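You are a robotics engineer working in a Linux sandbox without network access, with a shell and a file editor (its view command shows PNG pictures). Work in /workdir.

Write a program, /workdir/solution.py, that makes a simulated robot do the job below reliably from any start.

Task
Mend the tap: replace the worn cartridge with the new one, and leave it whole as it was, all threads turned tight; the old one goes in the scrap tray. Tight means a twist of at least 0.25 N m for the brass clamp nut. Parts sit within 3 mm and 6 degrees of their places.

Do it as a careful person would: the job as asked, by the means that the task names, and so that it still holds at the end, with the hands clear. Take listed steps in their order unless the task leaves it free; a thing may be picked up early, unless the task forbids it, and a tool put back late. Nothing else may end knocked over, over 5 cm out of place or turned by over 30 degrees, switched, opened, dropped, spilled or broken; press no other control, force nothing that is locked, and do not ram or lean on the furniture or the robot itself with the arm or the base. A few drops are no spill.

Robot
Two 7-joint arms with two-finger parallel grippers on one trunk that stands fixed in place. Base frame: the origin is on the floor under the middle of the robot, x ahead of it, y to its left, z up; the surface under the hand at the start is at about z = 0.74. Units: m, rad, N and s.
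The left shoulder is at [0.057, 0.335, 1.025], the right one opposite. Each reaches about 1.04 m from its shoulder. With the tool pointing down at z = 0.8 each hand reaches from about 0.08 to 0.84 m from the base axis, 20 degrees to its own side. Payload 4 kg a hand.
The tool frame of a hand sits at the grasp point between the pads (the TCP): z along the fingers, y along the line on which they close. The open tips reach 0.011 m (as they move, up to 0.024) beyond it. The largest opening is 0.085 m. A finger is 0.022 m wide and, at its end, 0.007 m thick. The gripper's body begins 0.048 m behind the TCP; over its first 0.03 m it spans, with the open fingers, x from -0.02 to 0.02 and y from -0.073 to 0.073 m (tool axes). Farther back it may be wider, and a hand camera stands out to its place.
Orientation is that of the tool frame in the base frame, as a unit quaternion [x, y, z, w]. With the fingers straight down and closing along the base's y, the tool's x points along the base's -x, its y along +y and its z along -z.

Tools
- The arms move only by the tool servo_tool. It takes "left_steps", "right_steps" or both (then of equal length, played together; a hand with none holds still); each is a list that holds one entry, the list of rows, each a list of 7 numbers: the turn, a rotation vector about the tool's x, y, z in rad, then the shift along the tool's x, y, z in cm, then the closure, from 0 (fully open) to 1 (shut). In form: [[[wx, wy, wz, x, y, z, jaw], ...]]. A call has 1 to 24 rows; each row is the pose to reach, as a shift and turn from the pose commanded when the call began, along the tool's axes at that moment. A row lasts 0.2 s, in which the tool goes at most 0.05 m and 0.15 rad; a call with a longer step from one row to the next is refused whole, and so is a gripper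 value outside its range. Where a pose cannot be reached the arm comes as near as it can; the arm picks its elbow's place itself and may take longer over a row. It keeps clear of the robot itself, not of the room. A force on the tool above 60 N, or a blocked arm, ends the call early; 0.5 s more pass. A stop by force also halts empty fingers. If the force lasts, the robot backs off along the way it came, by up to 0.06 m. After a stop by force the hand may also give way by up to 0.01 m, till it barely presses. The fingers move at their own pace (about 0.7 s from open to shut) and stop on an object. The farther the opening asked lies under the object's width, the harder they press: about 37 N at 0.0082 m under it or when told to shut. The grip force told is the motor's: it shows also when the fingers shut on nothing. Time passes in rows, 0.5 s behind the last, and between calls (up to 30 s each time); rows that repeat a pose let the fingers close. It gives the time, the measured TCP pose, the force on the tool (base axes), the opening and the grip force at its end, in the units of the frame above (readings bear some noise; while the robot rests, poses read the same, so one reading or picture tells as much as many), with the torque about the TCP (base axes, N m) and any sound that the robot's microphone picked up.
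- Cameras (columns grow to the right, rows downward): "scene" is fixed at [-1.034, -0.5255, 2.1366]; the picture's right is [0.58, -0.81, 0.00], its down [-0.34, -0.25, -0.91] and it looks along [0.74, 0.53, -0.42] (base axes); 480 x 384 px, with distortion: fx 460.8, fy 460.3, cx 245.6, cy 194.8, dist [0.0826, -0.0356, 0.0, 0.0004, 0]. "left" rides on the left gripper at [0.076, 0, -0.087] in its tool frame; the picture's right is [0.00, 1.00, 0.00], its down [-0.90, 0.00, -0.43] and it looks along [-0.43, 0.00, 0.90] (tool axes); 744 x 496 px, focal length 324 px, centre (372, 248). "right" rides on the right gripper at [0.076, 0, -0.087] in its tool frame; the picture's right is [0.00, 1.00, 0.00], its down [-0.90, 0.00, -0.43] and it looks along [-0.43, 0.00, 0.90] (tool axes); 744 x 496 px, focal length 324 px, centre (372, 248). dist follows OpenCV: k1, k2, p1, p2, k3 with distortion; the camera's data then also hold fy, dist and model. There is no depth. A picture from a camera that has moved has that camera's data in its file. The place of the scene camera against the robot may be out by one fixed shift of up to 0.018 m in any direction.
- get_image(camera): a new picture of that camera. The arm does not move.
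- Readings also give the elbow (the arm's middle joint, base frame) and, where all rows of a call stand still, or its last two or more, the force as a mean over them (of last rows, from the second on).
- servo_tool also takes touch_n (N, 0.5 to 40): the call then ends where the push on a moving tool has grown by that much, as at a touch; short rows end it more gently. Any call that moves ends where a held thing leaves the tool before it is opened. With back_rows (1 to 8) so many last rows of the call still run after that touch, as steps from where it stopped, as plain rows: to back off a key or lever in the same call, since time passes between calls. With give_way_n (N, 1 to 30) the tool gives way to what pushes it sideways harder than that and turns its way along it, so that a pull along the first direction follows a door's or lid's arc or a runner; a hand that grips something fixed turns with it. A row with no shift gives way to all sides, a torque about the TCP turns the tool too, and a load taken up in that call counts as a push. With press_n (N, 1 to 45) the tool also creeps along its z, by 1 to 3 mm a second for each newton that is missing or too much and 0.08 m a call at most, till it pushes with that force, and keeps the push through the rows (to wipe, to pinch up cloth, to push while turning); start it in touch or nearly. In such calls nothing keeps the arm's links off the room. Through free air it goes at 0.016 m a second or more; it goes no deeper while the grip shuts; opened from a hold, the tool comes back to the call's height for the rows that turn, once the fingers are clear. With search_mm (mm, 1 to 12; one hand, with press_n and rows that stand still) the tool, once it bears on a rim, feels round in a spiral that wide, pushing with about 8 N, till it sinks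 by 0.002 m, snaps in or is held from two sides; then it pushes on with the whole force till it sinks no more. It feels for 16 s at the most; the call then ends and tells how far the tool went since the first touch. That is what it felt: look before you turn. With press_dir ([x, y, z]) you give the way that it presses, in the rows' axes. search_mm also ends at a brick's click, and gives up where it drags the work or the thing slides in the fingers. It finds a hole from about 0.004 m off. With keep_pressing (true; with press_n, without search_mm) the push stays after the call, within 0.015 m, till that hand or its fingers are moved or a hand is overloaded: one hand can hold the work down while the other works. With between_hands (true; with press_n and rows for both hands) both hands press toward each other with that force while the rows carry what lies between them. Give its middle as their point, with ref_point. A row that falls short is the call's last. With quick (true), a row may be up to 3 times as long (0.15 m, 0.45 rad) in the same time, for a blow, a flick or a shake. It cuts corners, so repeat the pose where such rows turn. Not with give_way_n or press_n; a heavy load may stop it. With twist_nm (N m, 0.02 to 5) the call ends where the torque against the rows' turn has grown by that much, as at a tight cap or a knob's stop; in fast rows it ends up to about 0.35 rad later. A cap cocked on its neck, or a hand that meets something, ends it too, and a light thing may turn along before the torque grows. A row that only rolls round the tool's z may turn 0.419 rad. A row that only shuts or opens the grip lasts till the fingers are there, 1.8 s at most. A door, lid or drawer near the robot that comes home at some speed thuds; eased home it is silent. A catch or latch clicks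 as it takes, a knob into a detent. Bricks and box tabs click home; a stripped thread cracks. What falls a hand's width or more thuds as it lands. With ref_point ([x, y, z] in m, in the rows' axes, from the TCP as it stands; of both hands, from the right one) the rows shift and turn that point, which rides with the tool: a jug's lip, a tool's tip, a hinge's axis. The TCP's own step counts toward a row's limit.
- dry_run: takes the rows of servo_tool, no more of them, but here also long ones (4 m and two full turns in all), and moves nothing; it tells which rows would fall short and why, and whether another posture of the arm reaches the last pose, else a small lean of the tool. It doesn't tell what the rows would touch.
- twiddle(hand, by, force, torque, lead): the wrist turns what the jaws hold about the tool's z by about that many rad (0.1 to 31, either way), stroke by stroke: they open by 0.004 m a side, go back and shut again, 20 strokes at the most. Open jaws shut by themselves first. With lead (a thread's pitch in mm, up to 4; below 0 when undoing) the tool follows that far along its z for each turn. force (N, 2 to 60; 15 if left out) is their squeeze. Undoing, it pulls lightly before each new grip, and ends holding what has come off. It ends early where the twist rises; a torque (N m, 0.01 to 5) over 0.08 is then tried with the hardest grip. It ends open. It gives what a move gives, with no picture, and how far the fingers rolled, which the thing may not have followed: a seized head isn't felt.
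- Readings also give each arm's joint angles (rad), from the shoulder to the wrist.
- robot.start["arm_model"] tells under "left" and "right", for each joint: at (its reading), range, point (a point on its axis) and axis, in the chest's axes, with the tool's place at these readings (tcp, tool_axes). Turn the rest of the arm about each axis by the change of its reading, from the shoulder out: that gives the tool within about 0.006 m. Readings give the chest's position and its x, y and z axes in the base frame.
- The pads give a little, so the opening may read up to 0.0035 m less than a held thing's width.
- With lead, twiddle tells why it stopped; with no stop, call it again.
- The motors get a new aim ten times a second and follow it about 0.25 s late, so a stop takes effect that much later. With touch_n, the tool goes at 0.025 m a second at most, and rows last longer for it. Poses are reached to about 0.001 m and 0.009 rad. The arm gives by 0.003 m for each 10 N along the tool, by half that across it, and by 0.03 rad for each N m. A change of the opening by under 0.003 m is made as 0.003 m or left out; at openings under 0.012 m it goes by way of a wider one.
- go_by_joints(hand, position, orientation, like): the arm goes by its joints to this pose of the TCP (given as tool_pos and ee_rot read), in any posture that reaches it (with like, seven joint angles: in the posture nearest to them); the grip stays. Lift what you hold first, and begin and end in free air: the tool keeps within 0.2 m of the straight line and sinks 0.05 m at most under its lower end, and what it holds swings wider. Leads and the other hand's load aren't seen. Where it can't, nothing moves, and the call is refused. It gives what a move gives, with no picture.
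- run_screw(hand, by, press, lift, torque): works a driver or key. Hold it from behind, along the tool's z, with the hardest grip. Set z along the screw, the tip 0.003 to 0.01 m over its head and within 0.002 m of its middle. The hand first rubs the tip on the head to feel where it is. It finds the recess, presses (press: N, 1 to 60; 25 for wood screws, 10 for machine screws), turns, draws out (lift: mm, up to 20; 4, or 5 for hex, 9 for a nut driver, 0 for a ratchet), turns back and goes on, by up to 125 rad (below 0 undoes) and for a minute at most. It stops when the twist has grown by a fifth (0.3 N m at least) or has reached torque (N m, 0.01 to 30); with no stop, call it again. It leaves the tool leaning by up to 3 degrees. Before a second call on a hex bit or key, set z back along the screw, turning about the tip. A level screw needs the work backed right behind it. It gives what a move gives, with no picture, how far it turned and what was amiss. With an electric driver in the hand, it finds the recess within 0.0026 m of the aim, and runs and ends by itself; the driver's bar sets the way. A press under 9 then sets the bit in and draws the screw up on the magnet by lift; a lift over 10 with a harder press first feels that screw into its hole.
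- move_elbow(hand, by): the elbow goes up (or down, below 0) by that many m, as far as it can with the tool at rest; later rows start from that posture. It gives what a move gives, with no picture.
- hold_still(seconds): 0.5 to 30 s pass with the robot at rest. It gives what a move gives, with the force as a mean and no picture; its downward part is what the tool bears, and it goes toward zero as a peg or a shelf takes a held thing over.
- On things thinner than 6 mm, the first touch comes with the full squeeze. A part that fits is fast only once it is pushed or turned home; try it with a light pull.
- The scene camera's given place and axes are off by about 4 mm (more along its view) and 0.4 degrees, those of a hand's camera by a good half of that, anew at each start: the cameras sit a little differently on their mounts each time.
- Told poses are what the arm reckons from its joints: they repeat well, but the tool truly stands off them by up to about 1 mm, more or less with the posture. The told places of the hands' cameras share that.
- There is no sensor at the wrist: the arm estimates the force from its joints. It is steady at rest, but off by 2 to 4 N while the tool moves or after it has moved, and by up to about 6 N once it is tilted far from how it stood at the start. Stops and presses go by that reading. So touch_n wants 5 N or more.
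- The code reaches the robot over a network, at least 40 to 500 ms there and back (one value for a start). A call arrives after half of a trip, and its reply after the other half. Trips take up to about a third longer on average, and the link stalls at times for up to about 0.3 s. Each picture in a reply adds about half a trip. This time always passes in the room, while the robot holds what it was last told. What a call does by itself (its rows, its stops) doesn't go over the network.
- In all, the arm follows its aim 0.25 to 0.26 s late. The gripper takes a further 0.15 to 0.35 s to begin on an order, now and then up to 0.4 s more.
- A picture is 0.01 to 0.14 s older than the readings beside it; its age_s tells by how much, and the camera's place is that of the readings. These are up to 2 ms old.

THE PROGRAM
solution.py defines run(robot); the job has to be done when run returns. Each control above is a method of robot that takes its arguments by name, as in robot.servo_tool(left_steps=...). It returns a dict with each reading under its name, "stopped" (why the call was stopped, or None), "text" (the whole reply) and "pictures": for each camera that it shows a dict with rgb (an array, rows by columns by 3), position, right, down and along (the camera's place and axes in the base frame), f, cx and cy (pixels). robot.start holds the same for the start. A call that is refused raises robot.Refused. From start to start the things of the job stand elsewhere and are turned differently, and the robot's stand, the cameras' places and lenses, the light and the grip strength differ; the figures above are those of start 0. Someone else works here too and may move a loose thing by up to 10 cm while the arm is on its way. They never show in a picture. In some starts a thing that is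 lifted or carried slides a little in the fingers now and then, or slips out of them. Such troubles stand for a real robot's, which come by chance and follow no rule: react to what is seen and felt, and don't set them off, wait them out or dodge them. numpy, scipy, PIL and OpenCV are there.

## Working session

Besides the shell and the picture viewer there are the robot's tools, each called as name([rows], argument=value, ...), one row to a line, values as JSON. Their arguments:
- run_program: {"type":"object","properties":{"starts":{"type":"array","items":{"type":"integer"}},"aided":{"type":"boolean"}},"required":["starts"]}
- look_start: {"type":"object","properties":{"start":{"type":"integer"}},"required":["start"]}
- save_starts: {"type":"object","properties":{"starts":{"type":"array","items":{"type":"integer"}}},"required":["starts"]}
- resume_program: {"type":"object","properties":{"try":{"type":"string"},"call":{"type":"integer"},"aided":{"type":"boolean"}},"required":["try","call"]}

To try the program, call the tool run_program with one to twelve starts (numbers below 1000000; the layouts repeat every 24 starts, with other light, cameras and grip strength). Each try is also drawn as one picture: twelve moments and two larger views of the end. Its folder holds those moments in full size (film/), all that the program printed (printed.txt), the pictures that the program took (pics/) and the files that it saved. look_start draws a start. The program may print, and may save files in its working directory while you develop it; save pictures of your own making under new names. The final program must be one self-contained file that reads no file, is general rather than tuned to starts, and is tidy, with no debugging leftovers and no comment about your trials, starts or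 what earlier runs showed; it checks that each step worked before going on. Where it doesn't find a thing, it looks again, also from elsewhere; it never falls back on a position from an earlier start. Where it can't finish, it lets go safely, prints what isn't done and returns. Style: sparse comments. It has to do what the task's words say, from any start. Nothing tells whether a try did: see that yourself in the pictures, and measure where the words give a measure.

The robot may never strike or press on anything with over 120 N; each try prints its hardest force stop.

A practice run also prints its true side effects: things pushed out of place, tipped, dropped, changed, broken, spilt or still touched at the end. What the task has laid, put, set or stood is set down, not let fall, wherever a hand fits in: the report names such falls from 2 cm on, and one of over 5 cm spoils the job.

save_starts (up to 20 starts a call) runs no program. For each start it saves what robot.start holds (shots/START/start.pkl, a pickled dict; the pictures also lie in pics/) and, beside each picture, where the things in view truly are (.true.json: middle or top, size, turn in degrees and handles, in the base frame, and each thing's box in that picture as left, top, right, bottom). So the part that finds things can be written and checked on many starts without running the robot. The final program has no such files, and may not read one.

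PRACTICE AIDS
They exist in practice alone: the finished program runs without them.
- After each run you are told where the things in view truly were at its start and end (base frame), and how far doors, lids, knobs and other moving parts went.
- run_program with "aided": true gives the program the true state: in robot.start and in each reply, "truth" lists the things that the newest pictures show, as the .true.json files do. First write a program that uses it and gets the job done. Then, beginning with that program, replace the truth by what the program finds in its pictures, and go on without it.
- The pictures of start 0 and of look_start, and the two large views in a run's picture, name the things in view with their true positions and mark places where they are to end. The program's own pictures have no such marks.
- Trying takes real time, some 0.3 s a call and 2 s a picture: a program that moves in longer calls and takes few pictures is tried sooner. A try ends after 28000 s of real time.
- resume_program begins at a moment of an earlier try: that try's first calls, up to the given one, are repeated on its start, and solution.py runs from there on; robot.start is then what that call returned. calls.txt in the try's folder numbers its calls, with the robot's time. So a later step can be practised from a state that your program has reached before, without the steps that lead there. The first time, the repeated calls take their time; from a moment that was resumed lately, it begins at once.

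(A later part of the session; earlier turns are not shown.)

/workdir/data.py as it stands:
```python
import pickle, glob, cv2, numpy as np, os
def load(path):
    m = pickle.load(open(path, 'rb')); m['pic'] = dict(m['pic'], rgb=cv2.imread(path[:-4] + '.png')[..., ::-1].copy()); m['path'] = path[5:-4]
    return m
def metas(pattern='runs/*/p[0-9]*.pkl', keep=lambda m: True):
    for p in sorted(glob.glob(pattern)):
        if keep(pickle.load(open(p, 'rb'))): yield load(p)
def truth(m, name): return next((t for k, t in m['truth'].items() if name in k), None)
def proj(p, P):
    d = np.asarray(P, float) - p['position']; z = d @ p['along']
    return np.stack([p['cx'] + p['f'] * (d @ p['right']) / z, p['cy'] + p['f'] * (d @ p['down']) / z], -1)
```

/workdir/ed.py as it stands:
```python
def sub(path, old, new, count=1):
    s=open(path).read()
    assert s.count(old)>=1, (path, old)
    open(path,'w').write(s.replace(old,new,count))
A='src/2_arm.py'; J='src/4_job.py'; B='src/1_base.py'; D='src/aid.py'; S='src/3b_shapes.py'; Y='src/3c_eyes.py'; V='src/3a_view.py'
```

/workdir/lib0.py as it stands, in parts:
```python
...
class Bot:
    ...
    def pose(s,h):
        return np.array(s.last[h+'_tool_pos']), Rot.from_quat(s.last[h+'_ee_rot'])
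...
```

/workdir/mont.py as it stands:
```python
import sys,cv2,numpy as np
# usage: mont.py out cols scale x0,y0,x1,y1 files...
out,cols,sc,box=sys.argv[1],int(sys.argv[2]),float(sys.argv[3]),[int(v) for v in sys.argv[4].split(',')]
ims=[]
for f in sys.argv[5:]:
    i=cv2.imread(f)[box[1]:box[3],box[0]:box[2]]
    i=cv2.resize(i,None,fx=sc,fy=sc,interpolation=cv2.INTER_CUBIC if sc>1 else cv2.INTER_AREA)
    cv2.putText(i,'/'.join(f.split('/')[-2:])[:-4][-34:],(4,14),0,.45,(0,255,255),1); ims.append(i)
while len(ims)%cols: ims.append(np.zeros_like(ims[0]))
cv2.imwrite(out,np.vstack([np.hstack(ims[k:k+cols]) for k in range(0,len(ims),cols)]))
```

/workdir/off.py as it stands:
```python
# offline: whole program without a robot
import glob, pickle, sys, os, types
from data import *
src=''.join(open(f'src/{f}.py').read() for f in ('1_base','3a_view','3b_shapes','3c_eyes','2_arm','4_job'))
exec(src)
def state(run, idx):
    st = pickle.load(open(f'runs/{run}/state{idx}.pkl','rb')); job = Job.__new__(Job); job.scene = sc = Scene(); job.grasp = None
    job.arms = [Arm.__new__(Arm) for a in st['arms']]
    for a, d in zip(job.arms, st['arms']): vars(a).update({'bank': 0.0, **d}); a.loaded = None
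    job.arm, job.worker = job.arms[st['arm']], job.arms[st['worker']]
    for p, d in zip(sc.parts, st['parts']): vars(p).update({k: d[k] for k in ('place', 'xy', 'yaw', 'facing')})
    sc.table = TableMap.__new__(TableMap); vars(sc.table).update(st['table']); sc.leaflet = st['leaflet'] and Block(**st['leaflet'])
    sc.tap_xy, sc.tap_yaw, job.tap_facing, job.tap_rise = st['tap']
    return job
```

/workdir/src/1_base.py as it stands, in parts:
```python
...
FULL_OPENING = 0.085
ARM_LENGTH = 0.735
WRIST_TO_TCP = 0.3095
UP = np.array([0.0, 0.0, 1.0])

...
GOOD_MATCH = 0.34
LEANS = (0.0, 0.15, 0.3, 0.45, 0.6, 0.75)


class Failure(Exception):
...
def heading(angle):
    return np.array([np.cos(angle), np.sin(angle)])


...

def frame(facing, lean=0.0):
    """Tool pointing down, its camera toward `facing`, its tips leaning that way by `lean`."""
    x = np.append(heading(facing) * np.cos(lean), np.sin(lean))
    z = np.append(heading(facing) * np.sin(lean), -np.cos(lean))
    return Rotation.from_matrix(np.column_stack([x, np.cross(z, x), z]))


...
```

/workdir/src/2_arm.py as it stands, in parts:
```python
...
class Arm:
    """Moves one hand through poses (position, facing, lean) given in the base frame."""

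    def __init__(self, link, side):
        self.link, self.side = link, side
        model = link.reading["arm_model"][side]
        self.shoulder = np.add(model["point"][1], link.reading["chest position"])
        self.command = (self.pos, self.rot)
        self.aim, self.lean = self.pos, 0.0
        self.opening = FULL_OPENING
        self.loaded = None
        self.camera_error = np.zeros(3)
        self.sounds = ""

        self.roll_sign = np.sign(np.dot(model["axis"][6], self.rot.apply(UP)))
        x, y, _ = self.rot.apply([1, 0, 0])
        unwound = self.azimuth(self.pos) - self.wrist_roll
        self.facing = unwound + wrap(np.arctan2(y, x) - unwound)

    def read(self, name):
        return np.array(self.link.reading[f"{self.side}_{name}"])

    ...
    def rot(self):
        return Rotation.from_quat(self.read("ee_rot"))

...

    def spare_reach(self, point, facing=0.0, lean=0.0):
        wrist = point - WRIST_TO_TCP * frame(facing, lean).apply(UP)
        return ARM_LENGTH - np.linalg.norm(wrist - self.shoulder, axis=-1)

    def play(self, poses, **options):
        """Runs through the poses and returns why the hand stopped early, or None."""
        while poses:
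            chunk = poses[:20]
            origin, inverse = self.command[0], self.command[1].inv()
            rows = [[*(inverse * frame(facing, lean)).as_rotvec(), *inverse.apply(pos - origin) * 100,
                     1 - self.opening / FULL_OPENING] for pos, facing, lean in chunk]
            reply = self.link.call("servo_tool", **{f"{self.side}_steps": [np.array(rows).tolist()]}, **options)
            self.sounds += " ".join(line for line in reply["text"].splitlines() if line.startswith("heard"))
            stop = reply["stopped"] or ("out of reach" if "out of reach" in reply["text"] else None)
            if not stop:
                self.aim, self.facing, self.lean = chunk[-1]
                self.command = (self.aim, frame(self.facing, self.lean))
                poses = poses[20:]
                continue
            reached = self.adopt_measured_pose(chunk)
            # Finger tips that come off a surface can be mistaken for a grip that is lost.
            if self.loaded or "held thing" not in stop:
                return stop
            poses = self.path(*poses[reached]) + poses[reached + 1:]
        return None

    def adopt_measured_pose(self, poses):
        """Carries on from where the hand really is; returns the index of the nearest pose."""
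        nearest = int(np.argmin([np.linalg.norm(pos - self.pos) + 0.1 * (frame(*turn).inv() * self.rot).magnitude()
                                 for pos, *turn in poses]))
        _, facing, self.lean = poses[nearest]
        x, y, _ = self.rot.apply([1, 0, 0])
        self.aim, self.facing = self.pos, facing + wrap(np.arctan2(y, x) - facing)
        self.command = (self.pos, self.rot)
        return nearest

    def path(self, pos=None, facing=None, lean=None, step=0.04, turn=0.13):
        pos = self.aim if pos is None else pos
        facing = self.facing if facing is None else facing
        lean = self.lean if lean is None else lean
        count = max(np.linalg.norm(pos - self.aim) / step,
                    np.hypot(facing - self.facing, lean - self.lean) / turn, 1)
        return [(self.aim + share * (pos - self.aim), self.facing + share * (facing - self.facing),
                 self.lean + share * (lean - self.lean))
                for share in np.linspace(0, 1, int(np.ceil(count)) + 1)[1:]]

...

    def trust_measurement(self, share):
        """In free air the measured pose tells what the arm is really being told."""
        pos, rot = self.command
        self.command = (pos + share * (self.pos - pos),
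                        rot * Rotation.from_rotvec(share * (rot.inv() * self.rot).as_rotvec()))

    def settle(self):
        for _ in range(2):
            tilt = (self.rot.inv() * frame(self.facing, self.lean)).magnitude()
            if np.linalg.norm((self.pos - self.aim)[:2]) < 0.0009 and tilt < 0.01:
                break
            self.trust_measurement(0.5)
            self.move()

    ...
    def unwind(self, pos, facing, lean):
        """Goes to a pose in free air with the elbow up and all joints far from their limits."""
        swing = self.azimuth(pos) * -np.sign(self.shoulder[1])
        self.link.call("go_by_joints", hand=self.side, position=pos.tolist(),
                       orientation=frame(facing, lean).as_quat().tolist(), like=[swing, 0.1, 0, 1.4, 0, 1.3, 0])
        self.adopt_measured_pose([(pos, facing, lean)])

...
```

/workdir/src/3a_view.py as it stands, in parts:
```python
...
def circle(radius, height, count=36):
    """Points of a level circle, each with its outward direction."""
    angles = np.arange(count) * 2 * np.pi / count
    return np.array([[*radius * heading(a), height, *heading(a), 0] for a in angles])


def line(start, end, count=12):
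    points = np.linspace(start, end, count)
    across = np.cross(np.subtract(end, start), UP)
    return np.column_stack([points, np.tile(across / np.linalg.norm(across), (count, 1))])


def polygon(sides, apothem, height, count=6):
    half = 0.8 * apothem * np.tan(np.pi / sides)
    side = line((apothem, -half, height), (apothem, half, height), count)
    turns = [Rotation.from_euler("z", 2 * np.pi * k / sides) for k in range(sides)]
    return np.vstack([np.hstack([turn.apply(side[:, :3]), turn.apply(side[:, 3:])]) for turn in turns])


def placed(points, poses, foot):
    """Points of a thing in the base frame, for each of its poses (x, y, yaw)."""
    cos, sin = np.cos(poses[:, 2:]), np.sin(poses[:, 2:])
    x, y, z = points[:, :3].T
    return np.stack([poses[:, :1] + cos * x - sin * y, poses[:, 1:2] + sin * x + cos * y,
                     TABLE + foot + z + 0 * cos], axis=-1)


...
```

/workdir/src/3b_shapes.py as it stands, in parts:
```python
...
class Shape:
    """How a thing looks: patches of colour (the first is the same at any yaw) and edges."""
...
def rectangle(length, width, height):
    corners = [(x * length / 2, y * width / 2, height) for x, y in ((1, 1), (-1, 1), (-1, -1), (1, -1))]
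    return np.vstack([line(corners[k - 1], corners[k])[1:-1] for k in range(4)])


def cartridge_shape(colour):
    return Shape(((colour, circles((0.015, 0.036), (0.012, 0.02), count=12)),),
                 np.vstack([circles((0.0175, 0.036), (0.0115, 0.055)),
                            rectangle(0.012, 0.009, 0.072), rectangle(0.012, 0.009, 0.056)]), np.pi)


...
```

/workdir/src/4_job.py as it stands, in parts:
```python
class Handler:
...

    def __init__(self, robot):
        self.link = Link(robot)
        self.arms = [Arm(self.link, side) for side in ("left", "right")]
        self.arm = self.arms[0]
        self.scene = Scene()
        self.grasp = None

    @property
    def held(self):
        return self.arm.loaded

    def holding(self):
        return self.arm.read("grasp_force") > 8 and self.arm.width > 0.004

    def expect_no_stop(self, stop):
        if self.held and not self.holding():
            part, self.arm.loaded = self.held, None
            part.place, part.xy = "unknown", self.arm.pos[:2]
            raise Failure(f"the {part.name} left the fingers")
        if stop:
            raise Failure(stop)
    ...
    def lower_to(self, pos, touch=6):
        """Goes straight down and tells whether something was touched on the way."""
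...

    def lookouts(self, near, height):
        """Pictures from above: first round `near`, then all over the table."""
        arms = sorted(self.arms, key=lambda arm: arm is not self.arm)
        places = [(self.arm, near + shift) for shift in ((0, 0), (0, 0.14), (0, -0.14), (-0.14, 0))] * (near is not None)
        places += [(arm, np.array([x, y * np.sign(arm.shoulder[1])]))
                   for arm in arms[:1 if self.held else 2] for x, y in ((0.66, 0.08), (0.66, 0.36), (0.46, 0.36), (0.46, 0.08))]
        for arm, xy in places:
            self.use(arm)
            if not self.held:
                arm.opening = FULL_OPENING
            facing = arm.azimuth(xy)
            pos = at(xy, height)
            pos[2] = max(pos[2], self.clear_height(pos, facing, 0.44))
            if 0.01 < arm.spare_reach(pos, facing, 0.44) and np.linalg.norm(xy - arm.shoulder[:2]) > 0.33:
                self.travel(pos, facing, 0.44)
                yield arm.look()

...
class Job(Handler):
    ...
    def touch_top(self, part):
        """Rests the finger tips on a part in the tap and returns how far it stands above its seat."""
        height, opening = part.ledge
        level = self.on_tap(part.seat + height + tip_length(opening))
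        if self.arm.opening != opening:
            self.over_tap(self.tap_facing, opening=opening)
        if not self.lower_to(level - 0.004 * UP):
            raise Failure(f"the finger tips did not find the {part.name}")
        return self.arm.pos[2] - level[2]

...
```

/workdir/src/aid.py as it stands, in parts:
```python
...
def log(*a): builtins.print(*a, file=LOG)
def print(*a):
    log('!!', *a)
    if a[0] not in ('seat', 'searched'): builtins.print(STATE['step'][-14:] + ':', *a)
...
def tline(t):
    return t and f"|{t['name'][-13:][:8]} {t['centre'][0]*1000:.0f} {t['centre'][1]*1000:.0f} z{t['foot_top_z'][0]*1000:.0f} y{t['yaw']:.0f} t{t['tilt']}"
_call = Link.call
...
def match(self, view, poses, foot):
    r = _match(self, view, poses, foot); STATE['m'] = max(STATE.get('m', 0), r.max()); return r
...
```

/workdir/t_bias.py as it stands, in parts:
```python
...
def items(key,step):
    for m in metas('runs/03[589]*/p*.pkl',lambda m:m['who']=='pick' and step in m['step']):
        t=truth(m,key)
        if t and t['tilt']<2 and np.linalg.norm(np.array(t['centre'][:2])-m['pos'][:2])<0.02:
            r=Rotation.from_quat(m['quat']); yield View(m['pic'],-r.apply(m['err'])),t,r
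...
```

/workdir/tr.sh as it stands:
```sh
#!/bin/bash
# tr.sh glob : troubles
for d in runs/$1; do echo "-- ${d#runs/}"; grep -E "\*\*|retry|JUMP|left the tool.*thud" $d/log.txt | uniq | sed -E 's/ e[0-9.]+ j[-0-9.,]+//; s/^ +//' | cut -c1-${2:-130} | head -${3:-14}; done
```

```bash
cd /workdir && for s in 17 3 20 22; do echo "-- $s"; grep -B5 "did not find" runs/045_start$s/log.txt | sed -E 's/ e[0-9.]+ j[-0-9.,]+//' | cut -c1-150 | head -14; done; grep -h "!! seat" runs/045*/log.txt | awk '{a[$3]=a[$3]" "$NF} END{for(k in a)print k,a[k]}';  grep -h "!! searched" runs/045*/log.txt
```

```text
-- 17
343 ress_home/release_on_tap l 646.0 147.9 914.6 f-1.565 F 1 -2 -2 T-0.09 w12.2 g43  |new cart 646 150 z834 y91 t1
344 n_tap/let_go/set_opening l 645.3 148.8 915.6 f-1.565 F -1 1 -1 T-0.15 w31.7 g0  
348 top/over/over_tap/travel l 645.9 149.0 941.3 f0.008 F -1 -1 0 T0.07 w31.7 g0  
349 ver/over_tap/set_opening l 645.9 148.9 941.3 f0.006 F -1 -1 0 T0.07 w0.0 g35  
350 _home/touch_top/lower_to l 646.1 149.1 931.2 f0.006 F -1 0 5 T-0.11 w0.0 g33  
!! retry: the finger tips did not find the new cartridge
--
422 ress_home/release_on_tap l 646.4 149.2 914.0 f0.004 F 3 -1 -0 T-0.06 w9.0 g43  |new cart 646 150 z834 y90 t0
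424 n_tap/let_go/set_opening l 645.5 149.3 914.3 f0.004 F -0 -0 2 T-0.15 w31.7 g0  
424 top/over/over_tap/travel l 645.1 148.9 941.7 f0.004 F -0 1 -0 T0.09 w31.7 g0  
426 ver/over_tap/set_opening l 645.2 148.8 940.3 f-0.006 F 0 1 1 T-0.03 w0.0 g35  
427 _home/touch_top/lower_to l 645.7 149.1 930.9 f-0.006 F -2 1 6 T0.04 w0.0 g33  
!! retry: the finger tips did not find the new cartridge
--
-- 3
370 ress_home/release_on_tap l 695.6 149.1 914.0 f-1.588 F 2 -0 1 T0.19 w12.1 g43  |new cart 696 150 z834 y-91 t0
371 n_tap/let_go/set_opening l 694.3 150.1 914.2 f-1.588 F 1 1 1 T0.17 w31.6 g0  
375 top/over/over_tap/travel l 694.2 150.2 940.2 f-0.014 F 0 1 1 T0.31 w31.6 g0  
376 ver/over_tap/set_opening l 694.2 149.9 940.5 f-0.014 F 0 1 0 T0.3 w0.0 g35  
377 _home/touch_top/lower_to l 694.4 149.9 930.8 f-0.016 F -0 1 6 T0.31 w0.0 g33  
!! retry: the finger tips did not find the new cartridge
--
455 rtridge/press_home/press l 694.4 150.3 930.8 f-0.010 F -5 4 20 T0.13 w0.0 g33  
456 rtridge/press_home/press l 694.5 150.3 930.8 f-0.010 F -7 4 25 T0.15 w0.0 g33  
458 rtridge/press_home/press l 694.7 150.2 930.8 f-0.010 F -9 5 30 T0.13 w0.0 g33  
460 press_home/expect_seated l 694.1 150.0 938.4 f-0.010 F 0 1 1 T0.22 w0.0 g34  
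461 eated/touch_top/lower_to l 694.4 149.7 931.1 f-0.010 F -0 0 5 T0.17 w0.0 g33  
!! retry: the finger tips did not find the new cartridge
--
-- 20
549 ap_home/press_home/press l 645.6 249.1 914.3 f0.008 F -3 1 11 T-0.02 w32.8 g1  
550 ap_home/press_home/press l 645.6 249.1 914.2 f0.008 F -4 1 17 T-0.03 w33.3 g2  
552 ap_home/press_home/press l 645.2 248.9 913.3 f0.008 F -7 1 22 T0.0 w33.3 g3  heard: snap 
553 press_home/expect_seated l 644.8 249.1 920.7 f0.008 F 0 0 -0 T0.0 w32.5 g0  
554 eated/touch_top/lower_to l 645.2 249.1 913.4 f0.008 F -2 2 5 T0.1 w32.5 g0  
!! retry: the finger tips did not find the shroud
-- 22
88 park/set_down/lift l 633.3 361.7 830.0 f-0.222 F -0 -1 -1 T-0.11 w64.4 g0  
== feel the tap's height state 3 call 30
91 top/over/over_tap/travel l 646.0 201.0 939.9 f-0.016 F 0 2 -1 T-0.31 w64.4 g0  
93 ver/over_tap/set_opening l 645.9 200.1 940.7 f-0.018 F -0 -1 2 T-0.22 w0.0 g37  
94 eight/touch_top/lower_to l 646.4 199.7 931.4 f-0.018 F -1 1 7 T-0.18 w0.0 g36  
!! retry: the finger tips did not find the worn cartridge
shroud  -0.4 0.1 -0.4 0.0 -0.2 -0.1 0.1
nut  -0.2 0.1 -0.2 0.2 -0.2 -0.1 0.1
new  -0.3 0.5 0.0 -0.1 0.5 0.1 0.2
ring  -0.2 0.2 -0.2 -0.1 0.2 0.1 0.0
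lever  -0.0 0.8 0.5 0.7 0.3 0.4
!! searched ring [-1.1  0.6  0.8]
!! searched nut [-0.3  1.4  3.5]
```

```bash
cd /workdir && ./tr.sh '045_start2[012]' 150 12; ./tr.sh '045_start3' 150 8; grep -B3 "left the fingers" runs/045_start2[012]/log.txt | sed -E 's/ e[0-9.]+ j[-0-9.,]+//; s/ F [-0-9 ]+ T[-0-9.]+//' | cut -c15-170
```

```text
-- 045_start20
** slid chrome shroud [-3.5  0.1 16.2] 0 -83 -> [-24.5  -1.   59.8] 0 -80
!! retry: the shroud left the fingers
** slid chrome shroud [-4.2  0.4 16.7] 0 -80 -> [-6.   0.7 14.2] 3 -78
sight scrap tray True s0.46 [585.  46.] JUMP |scrap tr 593 38 z740 y-65 t0
!! retry: the finger tips did not find the shroud
-- 045_start21
** slid new cartridge [-0.4  0.4 43.9] 0 -180 -> [-0.1 -0.1 49.6] 0 180
** slid tap lever [-0.4  0.3 -3. ] 0 -91 -> [-30.8  51.2 103.8] 134 60
!! retry: the lever left the fingers
!! retry: the lever is not to be seen
-- 045_start22
** slid tap lever [ 3.9 -0.3  1.5] 0 -77 -> [-9.4 -1.6  9.4] 18 -78
** slid tap lever [-9.2 -1.5  8.8] 18 -79 -> [-8.1 -1.6  8.7] 10 -78
** changed |tap leve 595 362 z729 y-91 t10 -> |tap leve 598 359 z740 y-91 t0
!! retry: the finger tips did not find the worn cartridge
** slid chrome shroud [-5.4 -0.4 16.8] 0 -77 -> [-33.    1.   65.1] 0 -76
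!! retry: the shroud left the fingers
** slid worn cartridge [-11.2  -0.3  26.9] 1 -77 -> [-141.   -19.4  121.7] 90 -58
360 worn/look_down_on/travel l 585.1 -66.1 932.8 f-0.635 F -0 -1 1 T-0.07 w8.1 g0 the held thing left the tool;  heard: thud |orn cart 547 -14 z736 y-
!! retry: the worn cartridge left the fingers
sight worn cartridge True s0.35 [532. -20.] JUMP |orn cart 547 -14 z736 y-94 t90
!! retry: the worn cartridge is not where it was
sight worn cartridge True s0.34 [566.  -9.] JUMP |orn cart 547 -14 z736 y-94 t90
-- 045_start3
sight scrap tray True s0.40 [485.   6.] JUMP |scrap tr 494 24 z740 y114 t0
!! retry: the finger tips did not find the new cartridge
** slid new cartridge [-25.7  -0.1  39.7] 0 -78 -> [-25.8   0.   40.3] 2 -89
sight shroud True s0.34 [633. 288.] JUMP |chrome s 599 408 z740 y-90 t0
!! retry: the finger tips did not find the new cartridge
** slid new cartridge [-24.   -0.4  39.5] 0 -78 -> [-24.7  -0.   40.4] 1 -90
sight shroud True s0.56 [598. 409.] JUMP |chrome s 599 408 z740 y-90 t0
!! retry: the finger tips did not find the new cartridge
20/log.txt-91 go/take_off/pull_off l 641.1 250.6 886.1 f-0.128 w53.6 g42  |chrome s 645 250 z850 y-90 t0
20/log.txt-   ** slid chrome shroud [-3.5  0.1 16.2] 0 -83 -> [-24.5  -1.   59.8] 0 -80
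20/log.txt-93 pull_off/draw_out/lift l 640.6 249.5 935.5 f-0.132 w40.3 g0 the held thing left the tool;  heard: pop |chrome s 645 250 z851 y-88 t0
20/log.txt:!! retry: the shroud left the fingers

21/log.txt-725 fetch/pick/lift l 638.4 263.3 791.0 f-0.068 w44.0 g39  |tap leve 599 267 z764 y-95 t0
21/log.txt-   ** slid tap lever [-0.4  0.3 -3. ] 0 -91 -> [-30.8  51.2 103.8] 134 60
21/log.txt-727 _on/over/over_tap/travel l 638.2 252.0 853.8 f-0.068 w30.0 g0 the held thing left the tool;  |tap leve 576 232 z730 y56 t134
21/log.txt:!! retry: the lever left the fingers

22/log.txt-121 go/take_off/pull_off l 641.3 200.5 887.3 f-0.222 w53.2 g46  |chrome s 645 200 z850 y-90 t0
22/log.txt-   ** slid chrome shroud [-5.4 -0.4 16.8] 0 -77 -> [-33.    1.   65.1] 0 -76
22/log.txt-123 pull_off/draw_out/lift l 641.5 201.8 943.9 f-0.226 w40.0 g0 the held thing left the tool;  heard: pop |chrome s 645 200 z851 y-89 t0
22/log.txt:!! retry: the shroud left the fingers

22/log.txt-357 n/pull_off/keep_elbow_up l 641.3 200.5 944.9 f-0.226 w22.7 g45  |orn cart 645 200 z879 y-90 t1
22/log.txt-   ** slid worn cartridge [-11.2  -0.3  26.9] 1 -77 -> [-141.   -19.4  121.7] 90 -58
22/log.txt-360 worn/look_down_on/travel l 585.1 -66.1 932.8 f-0.635 w8.1 g0 the held thing left the tool;  heard: thud |orn cart 547 -14 z736 y-94 t90
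22/log.txt:!! retry: the worn cartridge left the fingers
```

```bash
cd /workdir && python - <<'P'
from ed import *
sub(J,"if not self.lower_to(level - 0.004 * UP):","if not self.lower_to(level - 0.012 * UP):")
P
python - <<'P'
from data import *
import cv2
out=[]
for pat,name in (('runs/045_start21/p*.pkl','tap lever'),('runs/039_start14/p*.pkl','tap lever'),('runs/044_start22/p*.pkl','shroud'),('runs/045_start22/p*.pkl','worn'),('runs/038_start4/p*.pkl','ring')):
    n=0
    for m in metas(pat):
        t=truth(m,name)
        if t and t['tilt']>20 and not m['held'] and n<4:
            u,v=proj(m['pic'],t['centre'])
            if 40<u<700 and 40<v<420:
                im=cv2.getRectSubPix(m['pic']['rgb'][...,::-1].copy(),(160,160),(u,v)); im=cv2.resize(im,None,fx=2,fy=2,interpolation=cv2.INTER_CUBIC)
                cv2.putText(im,m['path'][:],(4,14),0,.45,(0,255,255),1); out.append(im); n+=1
                print(m['path'],t['centre'],t['yaw'],t['tilt'],t['foot_top_z'],np.round(m['pos'],2))
while len(out)%5: out.append(np.zeros_like(out[0]))
cv2.imwrite('v/a.png',np.vstack([np.hstack(out[k:k+5]) for k in range(0,len(out),5)]))
P
```

```text
045_start21/p28 [0.576, 0.232, 0.758] 56.0 134 [0.73, 0.787] [0.64 0.25 0.9 ]
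045_start21/p29 [0.576, 0.232, 0.758] 56.0 134 [0.73, 0.787] [0.64 0.25 1.04]
045_start21/p30 [0.576, 0.232, 0.758] 56.0 134 [0.73, 0.787] [0.64 0.39 1.04]
045_start21/p31 [0.576, 0.232, 0.758] 56.0 134 [0.73, 0.787] [0.64 0.11 1.04]
039_start14/p07 [0.508, 0.203, 0.758] 48.0 134 [0.73, 0.787] [0.63 0.17 1.04]
039_start14/p08 [0.508, 0.203, 0.758] 48.0 134 [0.73, 0.787] [0.63 0.31 1.04]
039_start14/p10 [0.508, 0.203, 0.758] 48.0 134 [0.73, 0.787] [0.49 0.17 1.04]
039_start14/p12 [0.508, 0.203, 0.758] 48.0 134 [0.73, 0.787] [0.66 0.36 1.04]
044_start22/p09 [0.524, 0.066, 0.767] 105.0 90 [0.73, 0.804] [0.52 0.1  0.86]
044_start22/p10 [0.524, 0.066, 0.767] 105.0 90 [0.73, 0.804] [0.52 0.1  1.04]
044_start22/p11 [0.524, 0.066, 0.767] 105.0 90 [0.73, 0.804] [0.65 0.2  0.96]
045_start22/p16 [0.547, -0.014, 0.757] -94.0 90 [0.736, 0.779] [ 0.59 -0.07  0.98]
045_start22/p17 [0.547, -0.014, 0.757] -94.0 90 [0.736, 0.779] [ 0.58 -0.07  1.04]
045_start22/p18 [0.547, -0.014, 0.757] -94.0 90 [0.736, 0.779] [0.58 0.07 1.04]
045_start22/p19 [0.547, -0.014, 0.757] -94.0 90 [0.736, 0.779] [ 0.59 -0.21  1.04]
038_start4/p22 [0.644, 0.036, 0.75] -75.0 180 [0.748, 0.753] [0.64 0.1  0.95]
038_start4/p23 [0.644, 0.036, 0.75] -75.0 180 [0.748, 0.753] [0.64 0.1  0.95]
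```

View /workdir/v/a.png

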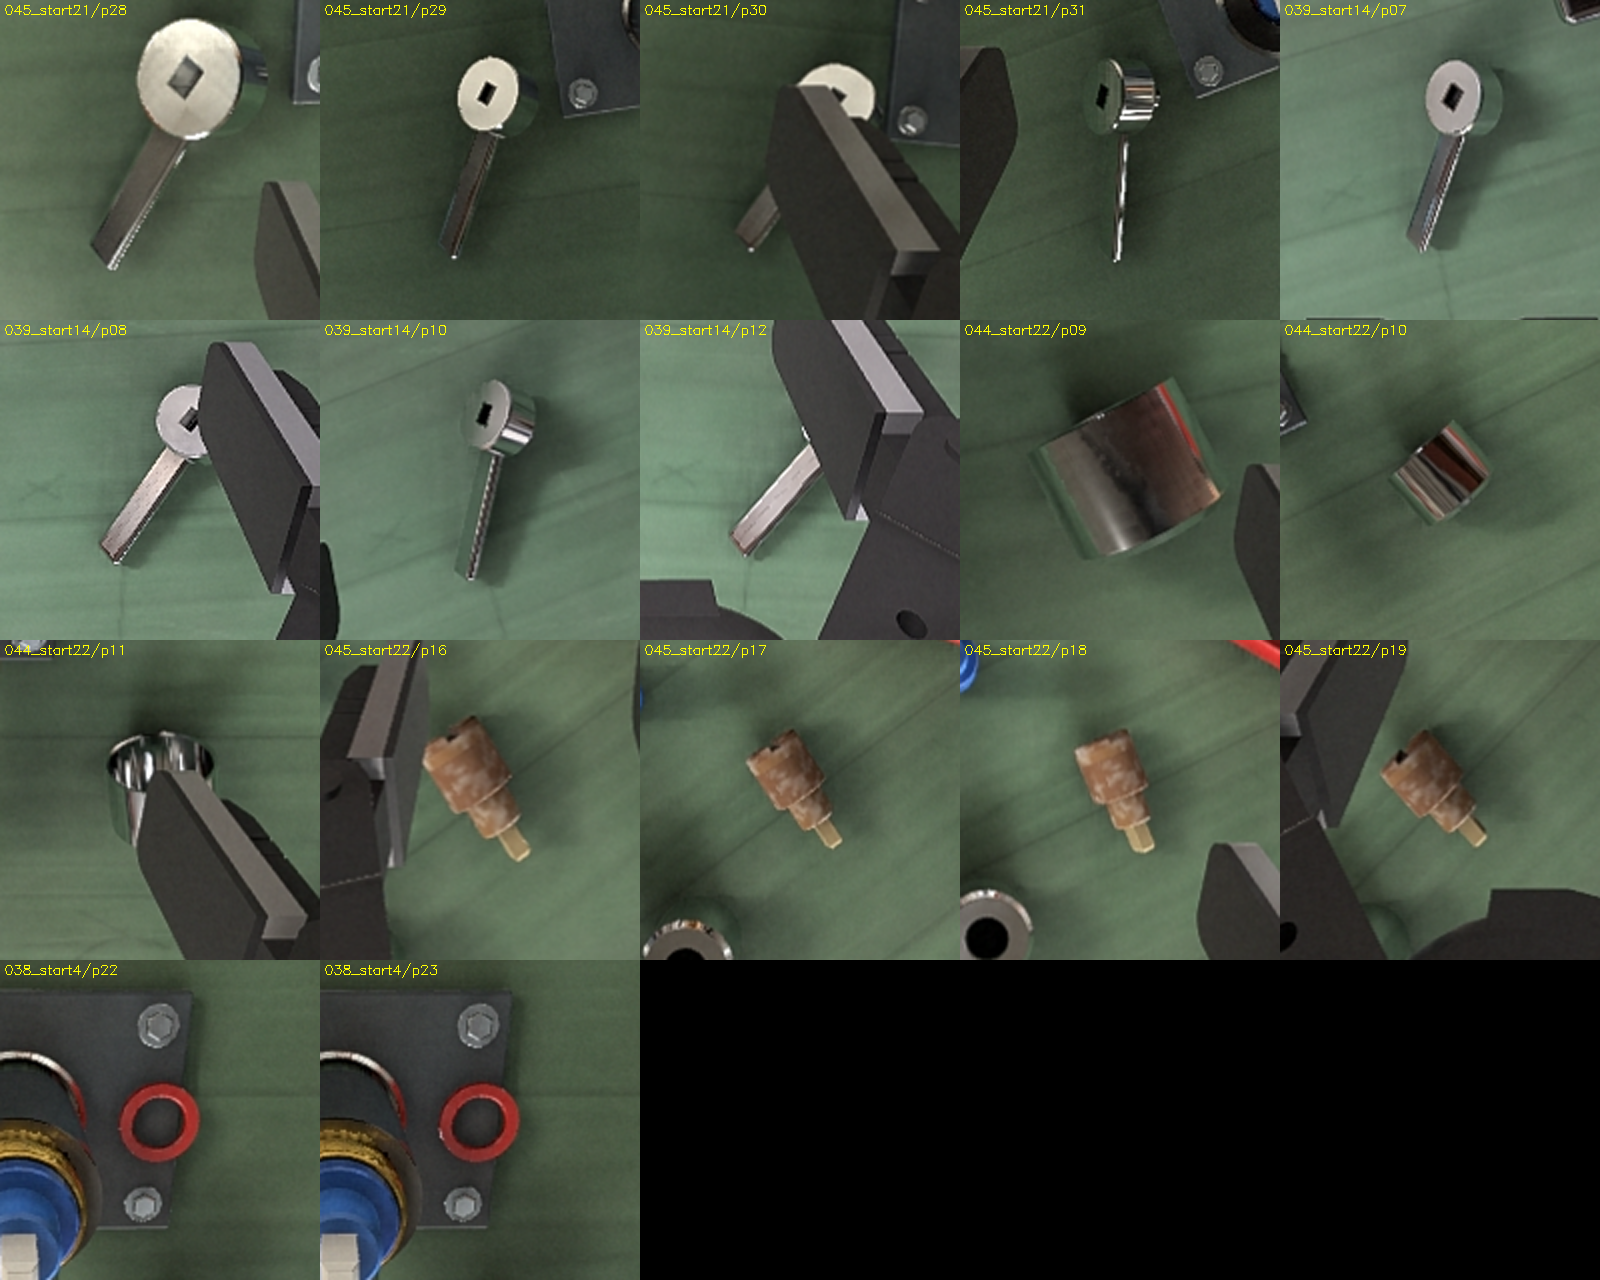

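```bash
cd /workdir
cat > stat_sight.py <<'P'
import re,glob,sys,numpy as np,collections
S=collections.defaultdict(list)
for f in sorted(sum([glob.glob(f'runs/{p}/log.txt') for p in sys.argv[1:]],[])):
    L=open(f).read().split('\n'); who=''
    for l in L:
        m=re.match(r'\s+pic (\S+) (\S+)',l)
        if m: pic,who=m.groups()
        m=re.match(r'\s+sight (.*) True s([0-9.]+) \[\s*(\S+)\s+(\S+)\s*\] (JUMP)? ?\|.{8} (\S+) (\S+) z',l)
        if m:
            e=np.hypot(float(m[3])-float(m[6]),float(m[4])-float(m[7])); S[m[1]].append((float(m[2]),e,f[5:-8]+'/'+pic,who))
for k,v in S.items():
    g=np.array([s for s,e,*_ in v if e<=6]); print(k,len(g),'good score pct',np.round(np.percentile(g,[0,5,25,50,95]),2),' bad:',[(s,round(e),p,w[:6]) for s,e,p,w in v if e>6][:14])
P
python stat_sight.py '039*' '044*' '045*'
```

```text
lever 73 good score pct [0.48 0.51 0.58 0.63 0.68]  bad: [(0.59, 6, '039_start11/p08', 'look_d')]
new cartridge 65 good score pct [0.37 0.41 0.47 0.52 0.59]  bad: [(0.46, 8, '039_start15/p14', 'look_d'), (0.35, 6, '039_start6/p16', 'look_d'), (0.53, 6, '044_start18/p01', 'survey'), (0.43, 9, '044_start20/p14', 'look_d'), (0.36, 9, '045_start19/p08', 'look_d'), (0.45, 9, '045_start20/p16', 'look_d')]
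shroud 35 good score pct [0.35 0.42 0.52 0.58 0.71]  bad: [(0.35, 294, '044_start22/p10', 'lookou'), (0.34, 125, '045_start3/p21', 'look_d')]
nut 54 good score pct [0.48 0.53 0.55 0.57 0.65]  bad: [(0.67, 6, '039_start15/p18', 'look_d'), (0.48, 9, '045_start17/p18', 'look_d')]
scrap tray 76 good score pct [0.36 0.42 0.5  0.56 0.63]  bad: [(0.58, 6, '039_start11/p01', 'survey'), (0.56, 6, '039_start11/p15', 'scrap_'), (0.64, 8, '039_start16/p01', 'survey'), (0.38, 25, '039_start16/p08', 'look_d'), (0.4, 9, '044_start17/p08', 'look_d'), (0.49, 11, '044_start20/p08', 'look_d'), (0.36, 26, '044_start22/p08', 'look_d'), (0.46, 11, '045_start20/p10', 'look_d'), (0.46, 11, '045_start20/p28', 'look_d'), (0.4, 20, '045_start3/p14', 'look_d'), (0.39, 21, '045_start3/p15', 'scrap_')]
worn cartridge 23 good score pct [0.4  0.41 0.42 0.43 0.52]  bad: [(0.35, 16, '045_start22/p20', 'lookou'), (0.34, 15, '045_start22/p30', 'lookou'), (0.35, 14, '045_start22/p35', 'lookou'), (0.34, 20, '045_start22/p49', 'lookou'), (0.37, 16, '045_start22/p55', 'lookou')]
ring 11 good score pct [0.55 0.56 0.58 0.61 0.69]  bad: []
```

```bash
cd /workdir && python mont.py v/a.png 3 0.7 0,0,744,496 runs/045_start3/p14.png runs/045_start3/p15.png runs/045_start20/p10.png runs/044_start22/p08.png runs/045_start3/p21.png runs/045_start17/p18.png
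```

```text
(no output)
```

View /workdir/v/a.png

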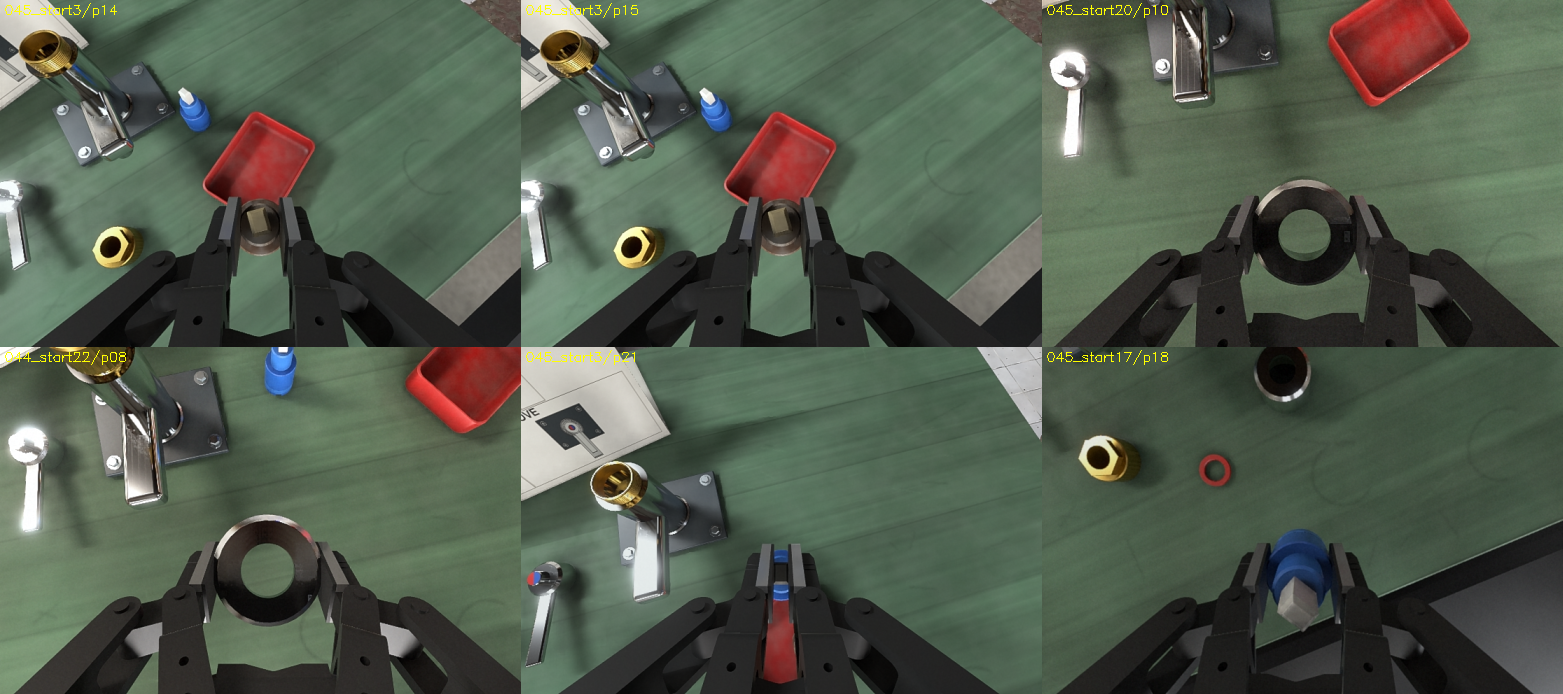

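```bash
cd /workdir && cp -r src /tmp/src_045 && mkdir -p keep && cp -r src keep/src_045 && cat > /tmp/e.py <<'P'
from ed import *
# ---- base
sub(B,"ARM_LENGTH = 0.735\nWRIST_TO_TCP = 0.3095\n","UPPER_ARM = 0.421\nFOREARM = 0.314\nWRIST_TO_TCP = 0.3095\nTCP_TO_PINCH = 0.01\n")
sub(B,"LEANS = (0.0, 0.15, 0.3, 0.45, 0.6, 0.75)\n","LEANS = (0.0, 0.15, 0.3, 0.45, 0.6, 0.75)\nTIPPING_ANGLE = 0.82\n")
sub(B,'''def frame(facing, lean=0.0):
    """Tool pointing down, its camera toward `facing`, its tips leaning that way by `lean`."""
    x = np.append(heading(facing) * np.cos(lean), np.sin(lean))
    z = np.append(heading(facing) * np.sin(lean), -np.cos(lean))
    return Rotation.from_matrix(np.column_stack([x, np.cross(z, x), z]))
''','''def frame(facing, lean=0.0, bank=0.0):
    """Tool pointing down, its camera toward `facing`; its tips lean that way by `lean` and to the left by `bank`."""
    return Rotation.from_euler("ZYX", [facing, -lean, np.pi + bank])


def tipped(facing, direction, angle):
    """The turn (facing, lean, bank) in which the tips lean toward `direction`."""
    return (facing, *angle * heading(direction - facing))
''')
# ---- arm
sub(A,'''poses (position, facing, lean) given''','''poses (position, facing, lean, bank) given''')
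sub(A,"self.aim, self.lean = self.pos, 0.0","self.aim, self.lean, self.bank = self.pos, 0.0, 0.0")
sub(A,'''    @property
    def height(self):''','''    @property
    def turn(self):
        return self.facing, self.lean, self.bank

    @property
    def height(self):''')
sub(A,'''    def spare_reach(self, point, facing=0.0, lean=0.0):
        wrist = point - WRIST_TO_TCP * frame(facing, lean).apply(UP)
        return ARM_LENGTH - np.linalg.norm(wrist - self.shoulder, axis=-1)
''','''    def to_wrist(self, point, *turn):
        return point - WRIST_TO_TCP * frame(*turn).apply(UP) - self.shoulder

    def spare_reach(self, point, facing=0.0, lean=0.0):
        return UPPER_ARM + FOREARM - np.linalg.norm(self.to_wrist(point, facing, lean), axis=-1)

    def can_take(self, point, *turn):
        """Whether the arm gets there with its elbow up and its wrist neither straight nor at a limit."""
        chord = self.to_wrist(point, *turn)
        span = np.linalg.norm(chord)
        if not 0.3 < span < UPPER_ARM + FOREARM - 0.01:
            return False
        droop = np.arccos((span ** 2 + FOREARM ** 2 - UPPER_ARM ** 2) / (2 * span * FOREARM))
        forearm = frame(np.arctan2(chord[1], chord[0]), np.arccos(-chord[2] / span) - droop)
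        tool = (forearm.inv() * frame(*turn)).as_matrix()
        swing, bend, roll = np.arctan2(tool[1, 2], -tool[0, 2]), np.arccos(tool[2, 2]), np.arctan2(tool[2, 1], tool[2, 0])
        return abs(swing) < 1.9 and 0.25 < bend < 2.0 and abs(roll) < 2.5
''')
sub(A,'''            rows = [[*(inverse * frame(facing, lean)).as_rotvec(), *inverse.apply(pos - origin) * 100,
                     1 - self.opening / FULL_OPENING] for pos, facing, lean in chunk]''','''            rows = [[*(inverse * frame(*turn)).as_rotvec(), *inverse.apply(pos - origin) * 100,
                     1 - self.opening / FULL_OPENING] for pos, *turn in chunk]''')
sub(A,'''                self.aim, self.facing, self.lean = chunk[-1]
                self.command = (self.aim, frame(self.facing, self.lean))''','''                self.aim, self.facing, self.lean, self.bank = chunk[-1]
                self.command = (self.aim, frame(*self.turn))''')
sub(A,"_, facing, self.lean = poses[nearest]","_, facing, self.lean, self.bank = poses[nearest]")
s=open(A).read(); a=s.index("    def path(self"); b=s.index("    def trust_measurement")
open(A,'w').write(s[:a]+'''    def path(self, pos=None, facing=None, lean=None, bank=None, step=0.04, turn=0.13):
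        start = np.array([*self.aim, *self.turn])
        end = np.array([*(self.aim if pos is None else pos),
                        *(old if new is None else new for old, new in zip(self.turn, (facing, lean, bank)))])
        change = end - start
        count = max(np.linalg.norm(change[:3]) / step, abs(change[3:]).sum() / turn, 1)
        return [(pose[:3], *pose[3:]) for pose in np.linspace(start, end, int(np.ceil(count)) + 1)[1:]]

    def move(self, pos=None, facing=None, step=0.04, turn=0.13, rest=0, **options):
        poses = self.path(pos, facing, step=step, turn=turn)
        return self.play(poses + poses[-1:] * rest, **options)

'''+s[b:])
sub(A,"tilt = (self.rot.inv() * frame(self.facing, self.lean)).magnitude()","tilt = (self.rot.inv() * frame(*self.turn)).magnitude()")
sub(A,"self.adopt_measured_pose([(pos, facing, lean)])","self.adopt_measured_pose([(pos, facing, lean, 0.0)])")
P
python /tmp/e.py && python - <<'P'
from off import *
import re
def old(facing, lean):
    x = np.append(heading(facing) * np.cos(lean), np.sin(lean)); z = np.append(heading(facing) * np.sin(lean), -np.cos(lean))
    return Rotation.from_matrix(np.column_stack([x, np.cross(z, x), z]))
print((old(.7,.3).inv()*frame(.7,.3)).magnitude(), frame(0,0,.5).apply(UP), frame(*tipped(1.0,1.0+np.pi/2,.5)).apply(UP), heading(1+np.pi/2)*np.sin(.5))
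job=state('045_start3',8)
# compare wrist model to logged joints
def ang(self,point,*turn):
    chord = self.to_wrist(point, *turn); span = np.linalg.norm(chord)
    droop = np.arccos((span ** 2 + FOREARM ** 2 - UPPER_ARM ** 2) / (2 * span * FOREARM))
    forearm = frame(np.arctan2(chord[1], chord[0]), np.arccos(-chord[2] / span) - droop)
    tool = (forearm.inv() * frame(*turn)).as_matrix()
    return np.round([np.arctan2(tool[1, 2], -tool[0, 2]), np.arccos(tool[2, 2]), np.arctan2(tool[2, 1], tool[2, 0])],1)
n=0
for l in open('runs/045_start3/log.txt'):
    m=re.match(r'\d+ (\S+) ([lr]) (\S+) (\S+) (\S+) f(\S+) .* e(\S+) j(\S+)',l)
    if m and float(m[7])<0.15 and ('over_tap/travel' in m[1] or 'regrip' in m[1] and n%9==0 or 'lookouts' in m[1]):
        a=job.arms['lr'.index(m[2])]; print(m[1][-20:],m[2],ang(a,np.array([float(m[k]) for k in (3,4,5)])/1000,float(m[6]),0.44 if 'lookouts' in m[1] else 0),m[8])
    n+=1
P
```

```text
1.4589220387332927e-16 [ 0.          0.47942554 -0.87758256] [-0.40342268  0.25903472 -0.87758256] [-0.40342268  0.25903472]
over/over_tap/travel l [0.  1.5 0. ] -0.2,0.1,0.2
over/over_tap/travel l [ 0.   1.5 -0. ] -0.3,0.1,0.3
f/unscrew/regrip_nut l [0.  1.3 1.4] -0.2,1.4,-1.3
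over/over_tap/travel l [0.  1.5 0. ] 0.8,0.1,-0.8
over/over_tap/travel l [0.  1.5 0.3] -0.0,1.5,-0.2
over/over_tap/travel l [0.  1.5 0. ] 0.1,0.1,-0.1
over/over_tap/travel l [0.  1.5 0. ] 0.8,0.1,-0.7
over/over_tap/travel l [0.  1.6 0.3] -0.1,1.6,-0.2
over/over_tap/travel l [0.  1.5 0.3] -0.1,1.5,-0.2
over/over_tap/travel l [ 0.   1.5 -0. ] 0.0,0.1,-0.0
over/over_tap/travel l [0.  1.5 0. ] 0.4,0.1,-0.4
over/over_tap/travel l [0.  1.6 0.3] -0.1,1.6,-0.2
over/over_tap/travel l [0.  1.5 0.3] -0.1,1.5,-0.2
over/over_tap/travel l [0.  1.5 0.3] -0.0,1.5,-0.2
over/over_tap/travel l [0.  1.5 0.3] -0.0,1.5,-0.2
over/over_tap/travel l [0.  1.5 0.3] -0.1,1.5,-0.2
over/over_tap/travel l [0.  1.6 0.3] -0.1,1.6,-0.2
over/over_tap/travel l [0.  1.5 0.3] -0.1,1.5,-0.2
over/over_tap/travel l [0.  1.5 0.3] -0.0,1.6,-0.2
over/over_tap/travel l [0.  1.6 0.3] -0.0,1.6,-0.2
```

```bash
cd /workdir && cat > /tmp/e.py <<'P'
from ed import *
# ---- view helpers
sub(V,'''def placed(points, poses, foot):''','''def arch(radius, x, count=12):
    """The upper half of the rim of a cylinder that lies along x, level with the origin."""
    return np.array([[x, *radius * heading(a), 1, 0, 0] for a in np.linspace(0.2, np.pi - 0.2, count)])


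def drum(radius, start, end):
    sides = [line((start + 0.002, y, 0), (end - 0.002, y, 0), int((end - start) / 0.003)) for y in (-radius, radius)]
    return np.vstack(sides + [arch(radius, start), arch(radius, end)])


def moved(points, shift, turn=Rotation.identity()):
    return np.hstack([turn.apply(points[:, :3]) + shift, turn.apply(points[:, 3:])])


def placed(points, poses, foot):''')
sub(V,"return np.vstack([np.hstack([turn.apply(side[:, :3]), turn.apply(side[:, 3:])]) for turn in turns])","return np.vstack([moved(side, 0.0, turn) for turn in turns])")
# ---- shapes
sub(S,'''def cartridge_shape(colour):''','''def lying_shape(colour, drums, period=2 * np.pi):
    """Cylinders (radius, start, end) on one axis, lying on the first of them."""
    radius, up = drums[0][0], drums[0][0] * UP
    ridge = np.vstack([line((start + 0.003, 0, r), (end - 0.003, 0, r), 6) for r, start, end in drums[:2]])
    return Shape(((colour, circle(0.008, 1.7 * radius, 12)), (colour, moved(ridge, up))),
                 moved(np.vstack([drum(*sizes) for sizes in drums]), up), period)


def fallen_lever_shape(roll):
    """The lever rolled about its arm; the origin is on the arm and x is the way in which the button points."""
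    arm = [line((0.028, y, z), (0.098, y, z + 0.015), 16)
           for y, z in ((-0.0085, 0.014), (0.0085, 0.014), (np.copysign(0.0085, roll), 0.0195))]
    if abs(roll) > 2.0:
        edges, hub = np.vstack([circle(0.02175, 0.0), rectangle(0.012, 0.009, 0.0)[::2]] + arm[:2]), circle(0.014, 0.0, 12)
    else:
        lay = Rotation.from_euler("yz", [-np.pi / 2, -np.copysign(np.pi / 2, roll)])
        edges = np.vstack([moved(drum(0.022, 0.0, 0.022), 0.0, lay), arm[int(roll > 0)], arm[2]])
        hub = moved(circle(0.006, 0.021, 12), (0, 0, 0.011), lay) + (0, 0, 0.011, 0, 0, 0) * np.array(0)
    turn = Rotation.from_euler("xyz", [roll, 0.13 * (abs(roll) < 2.0), np.copysign(np.pi / 2, roll)])
    shift = 0.016 * UP - turn.apply([0.042, 0.0, 0.02])
    middle = line((0.034, 0, 0.015), (0.05, 0, 0.019), 4)
    return Shape((("not table", circle(0.002, 0.016, 4)), ("metal", moved(hub, shift, turn))), moved(edges, shift, turn), 2 * np.pi)


def cartridge_shape(colour):''')
P
echo
```

```text
(no output)
```

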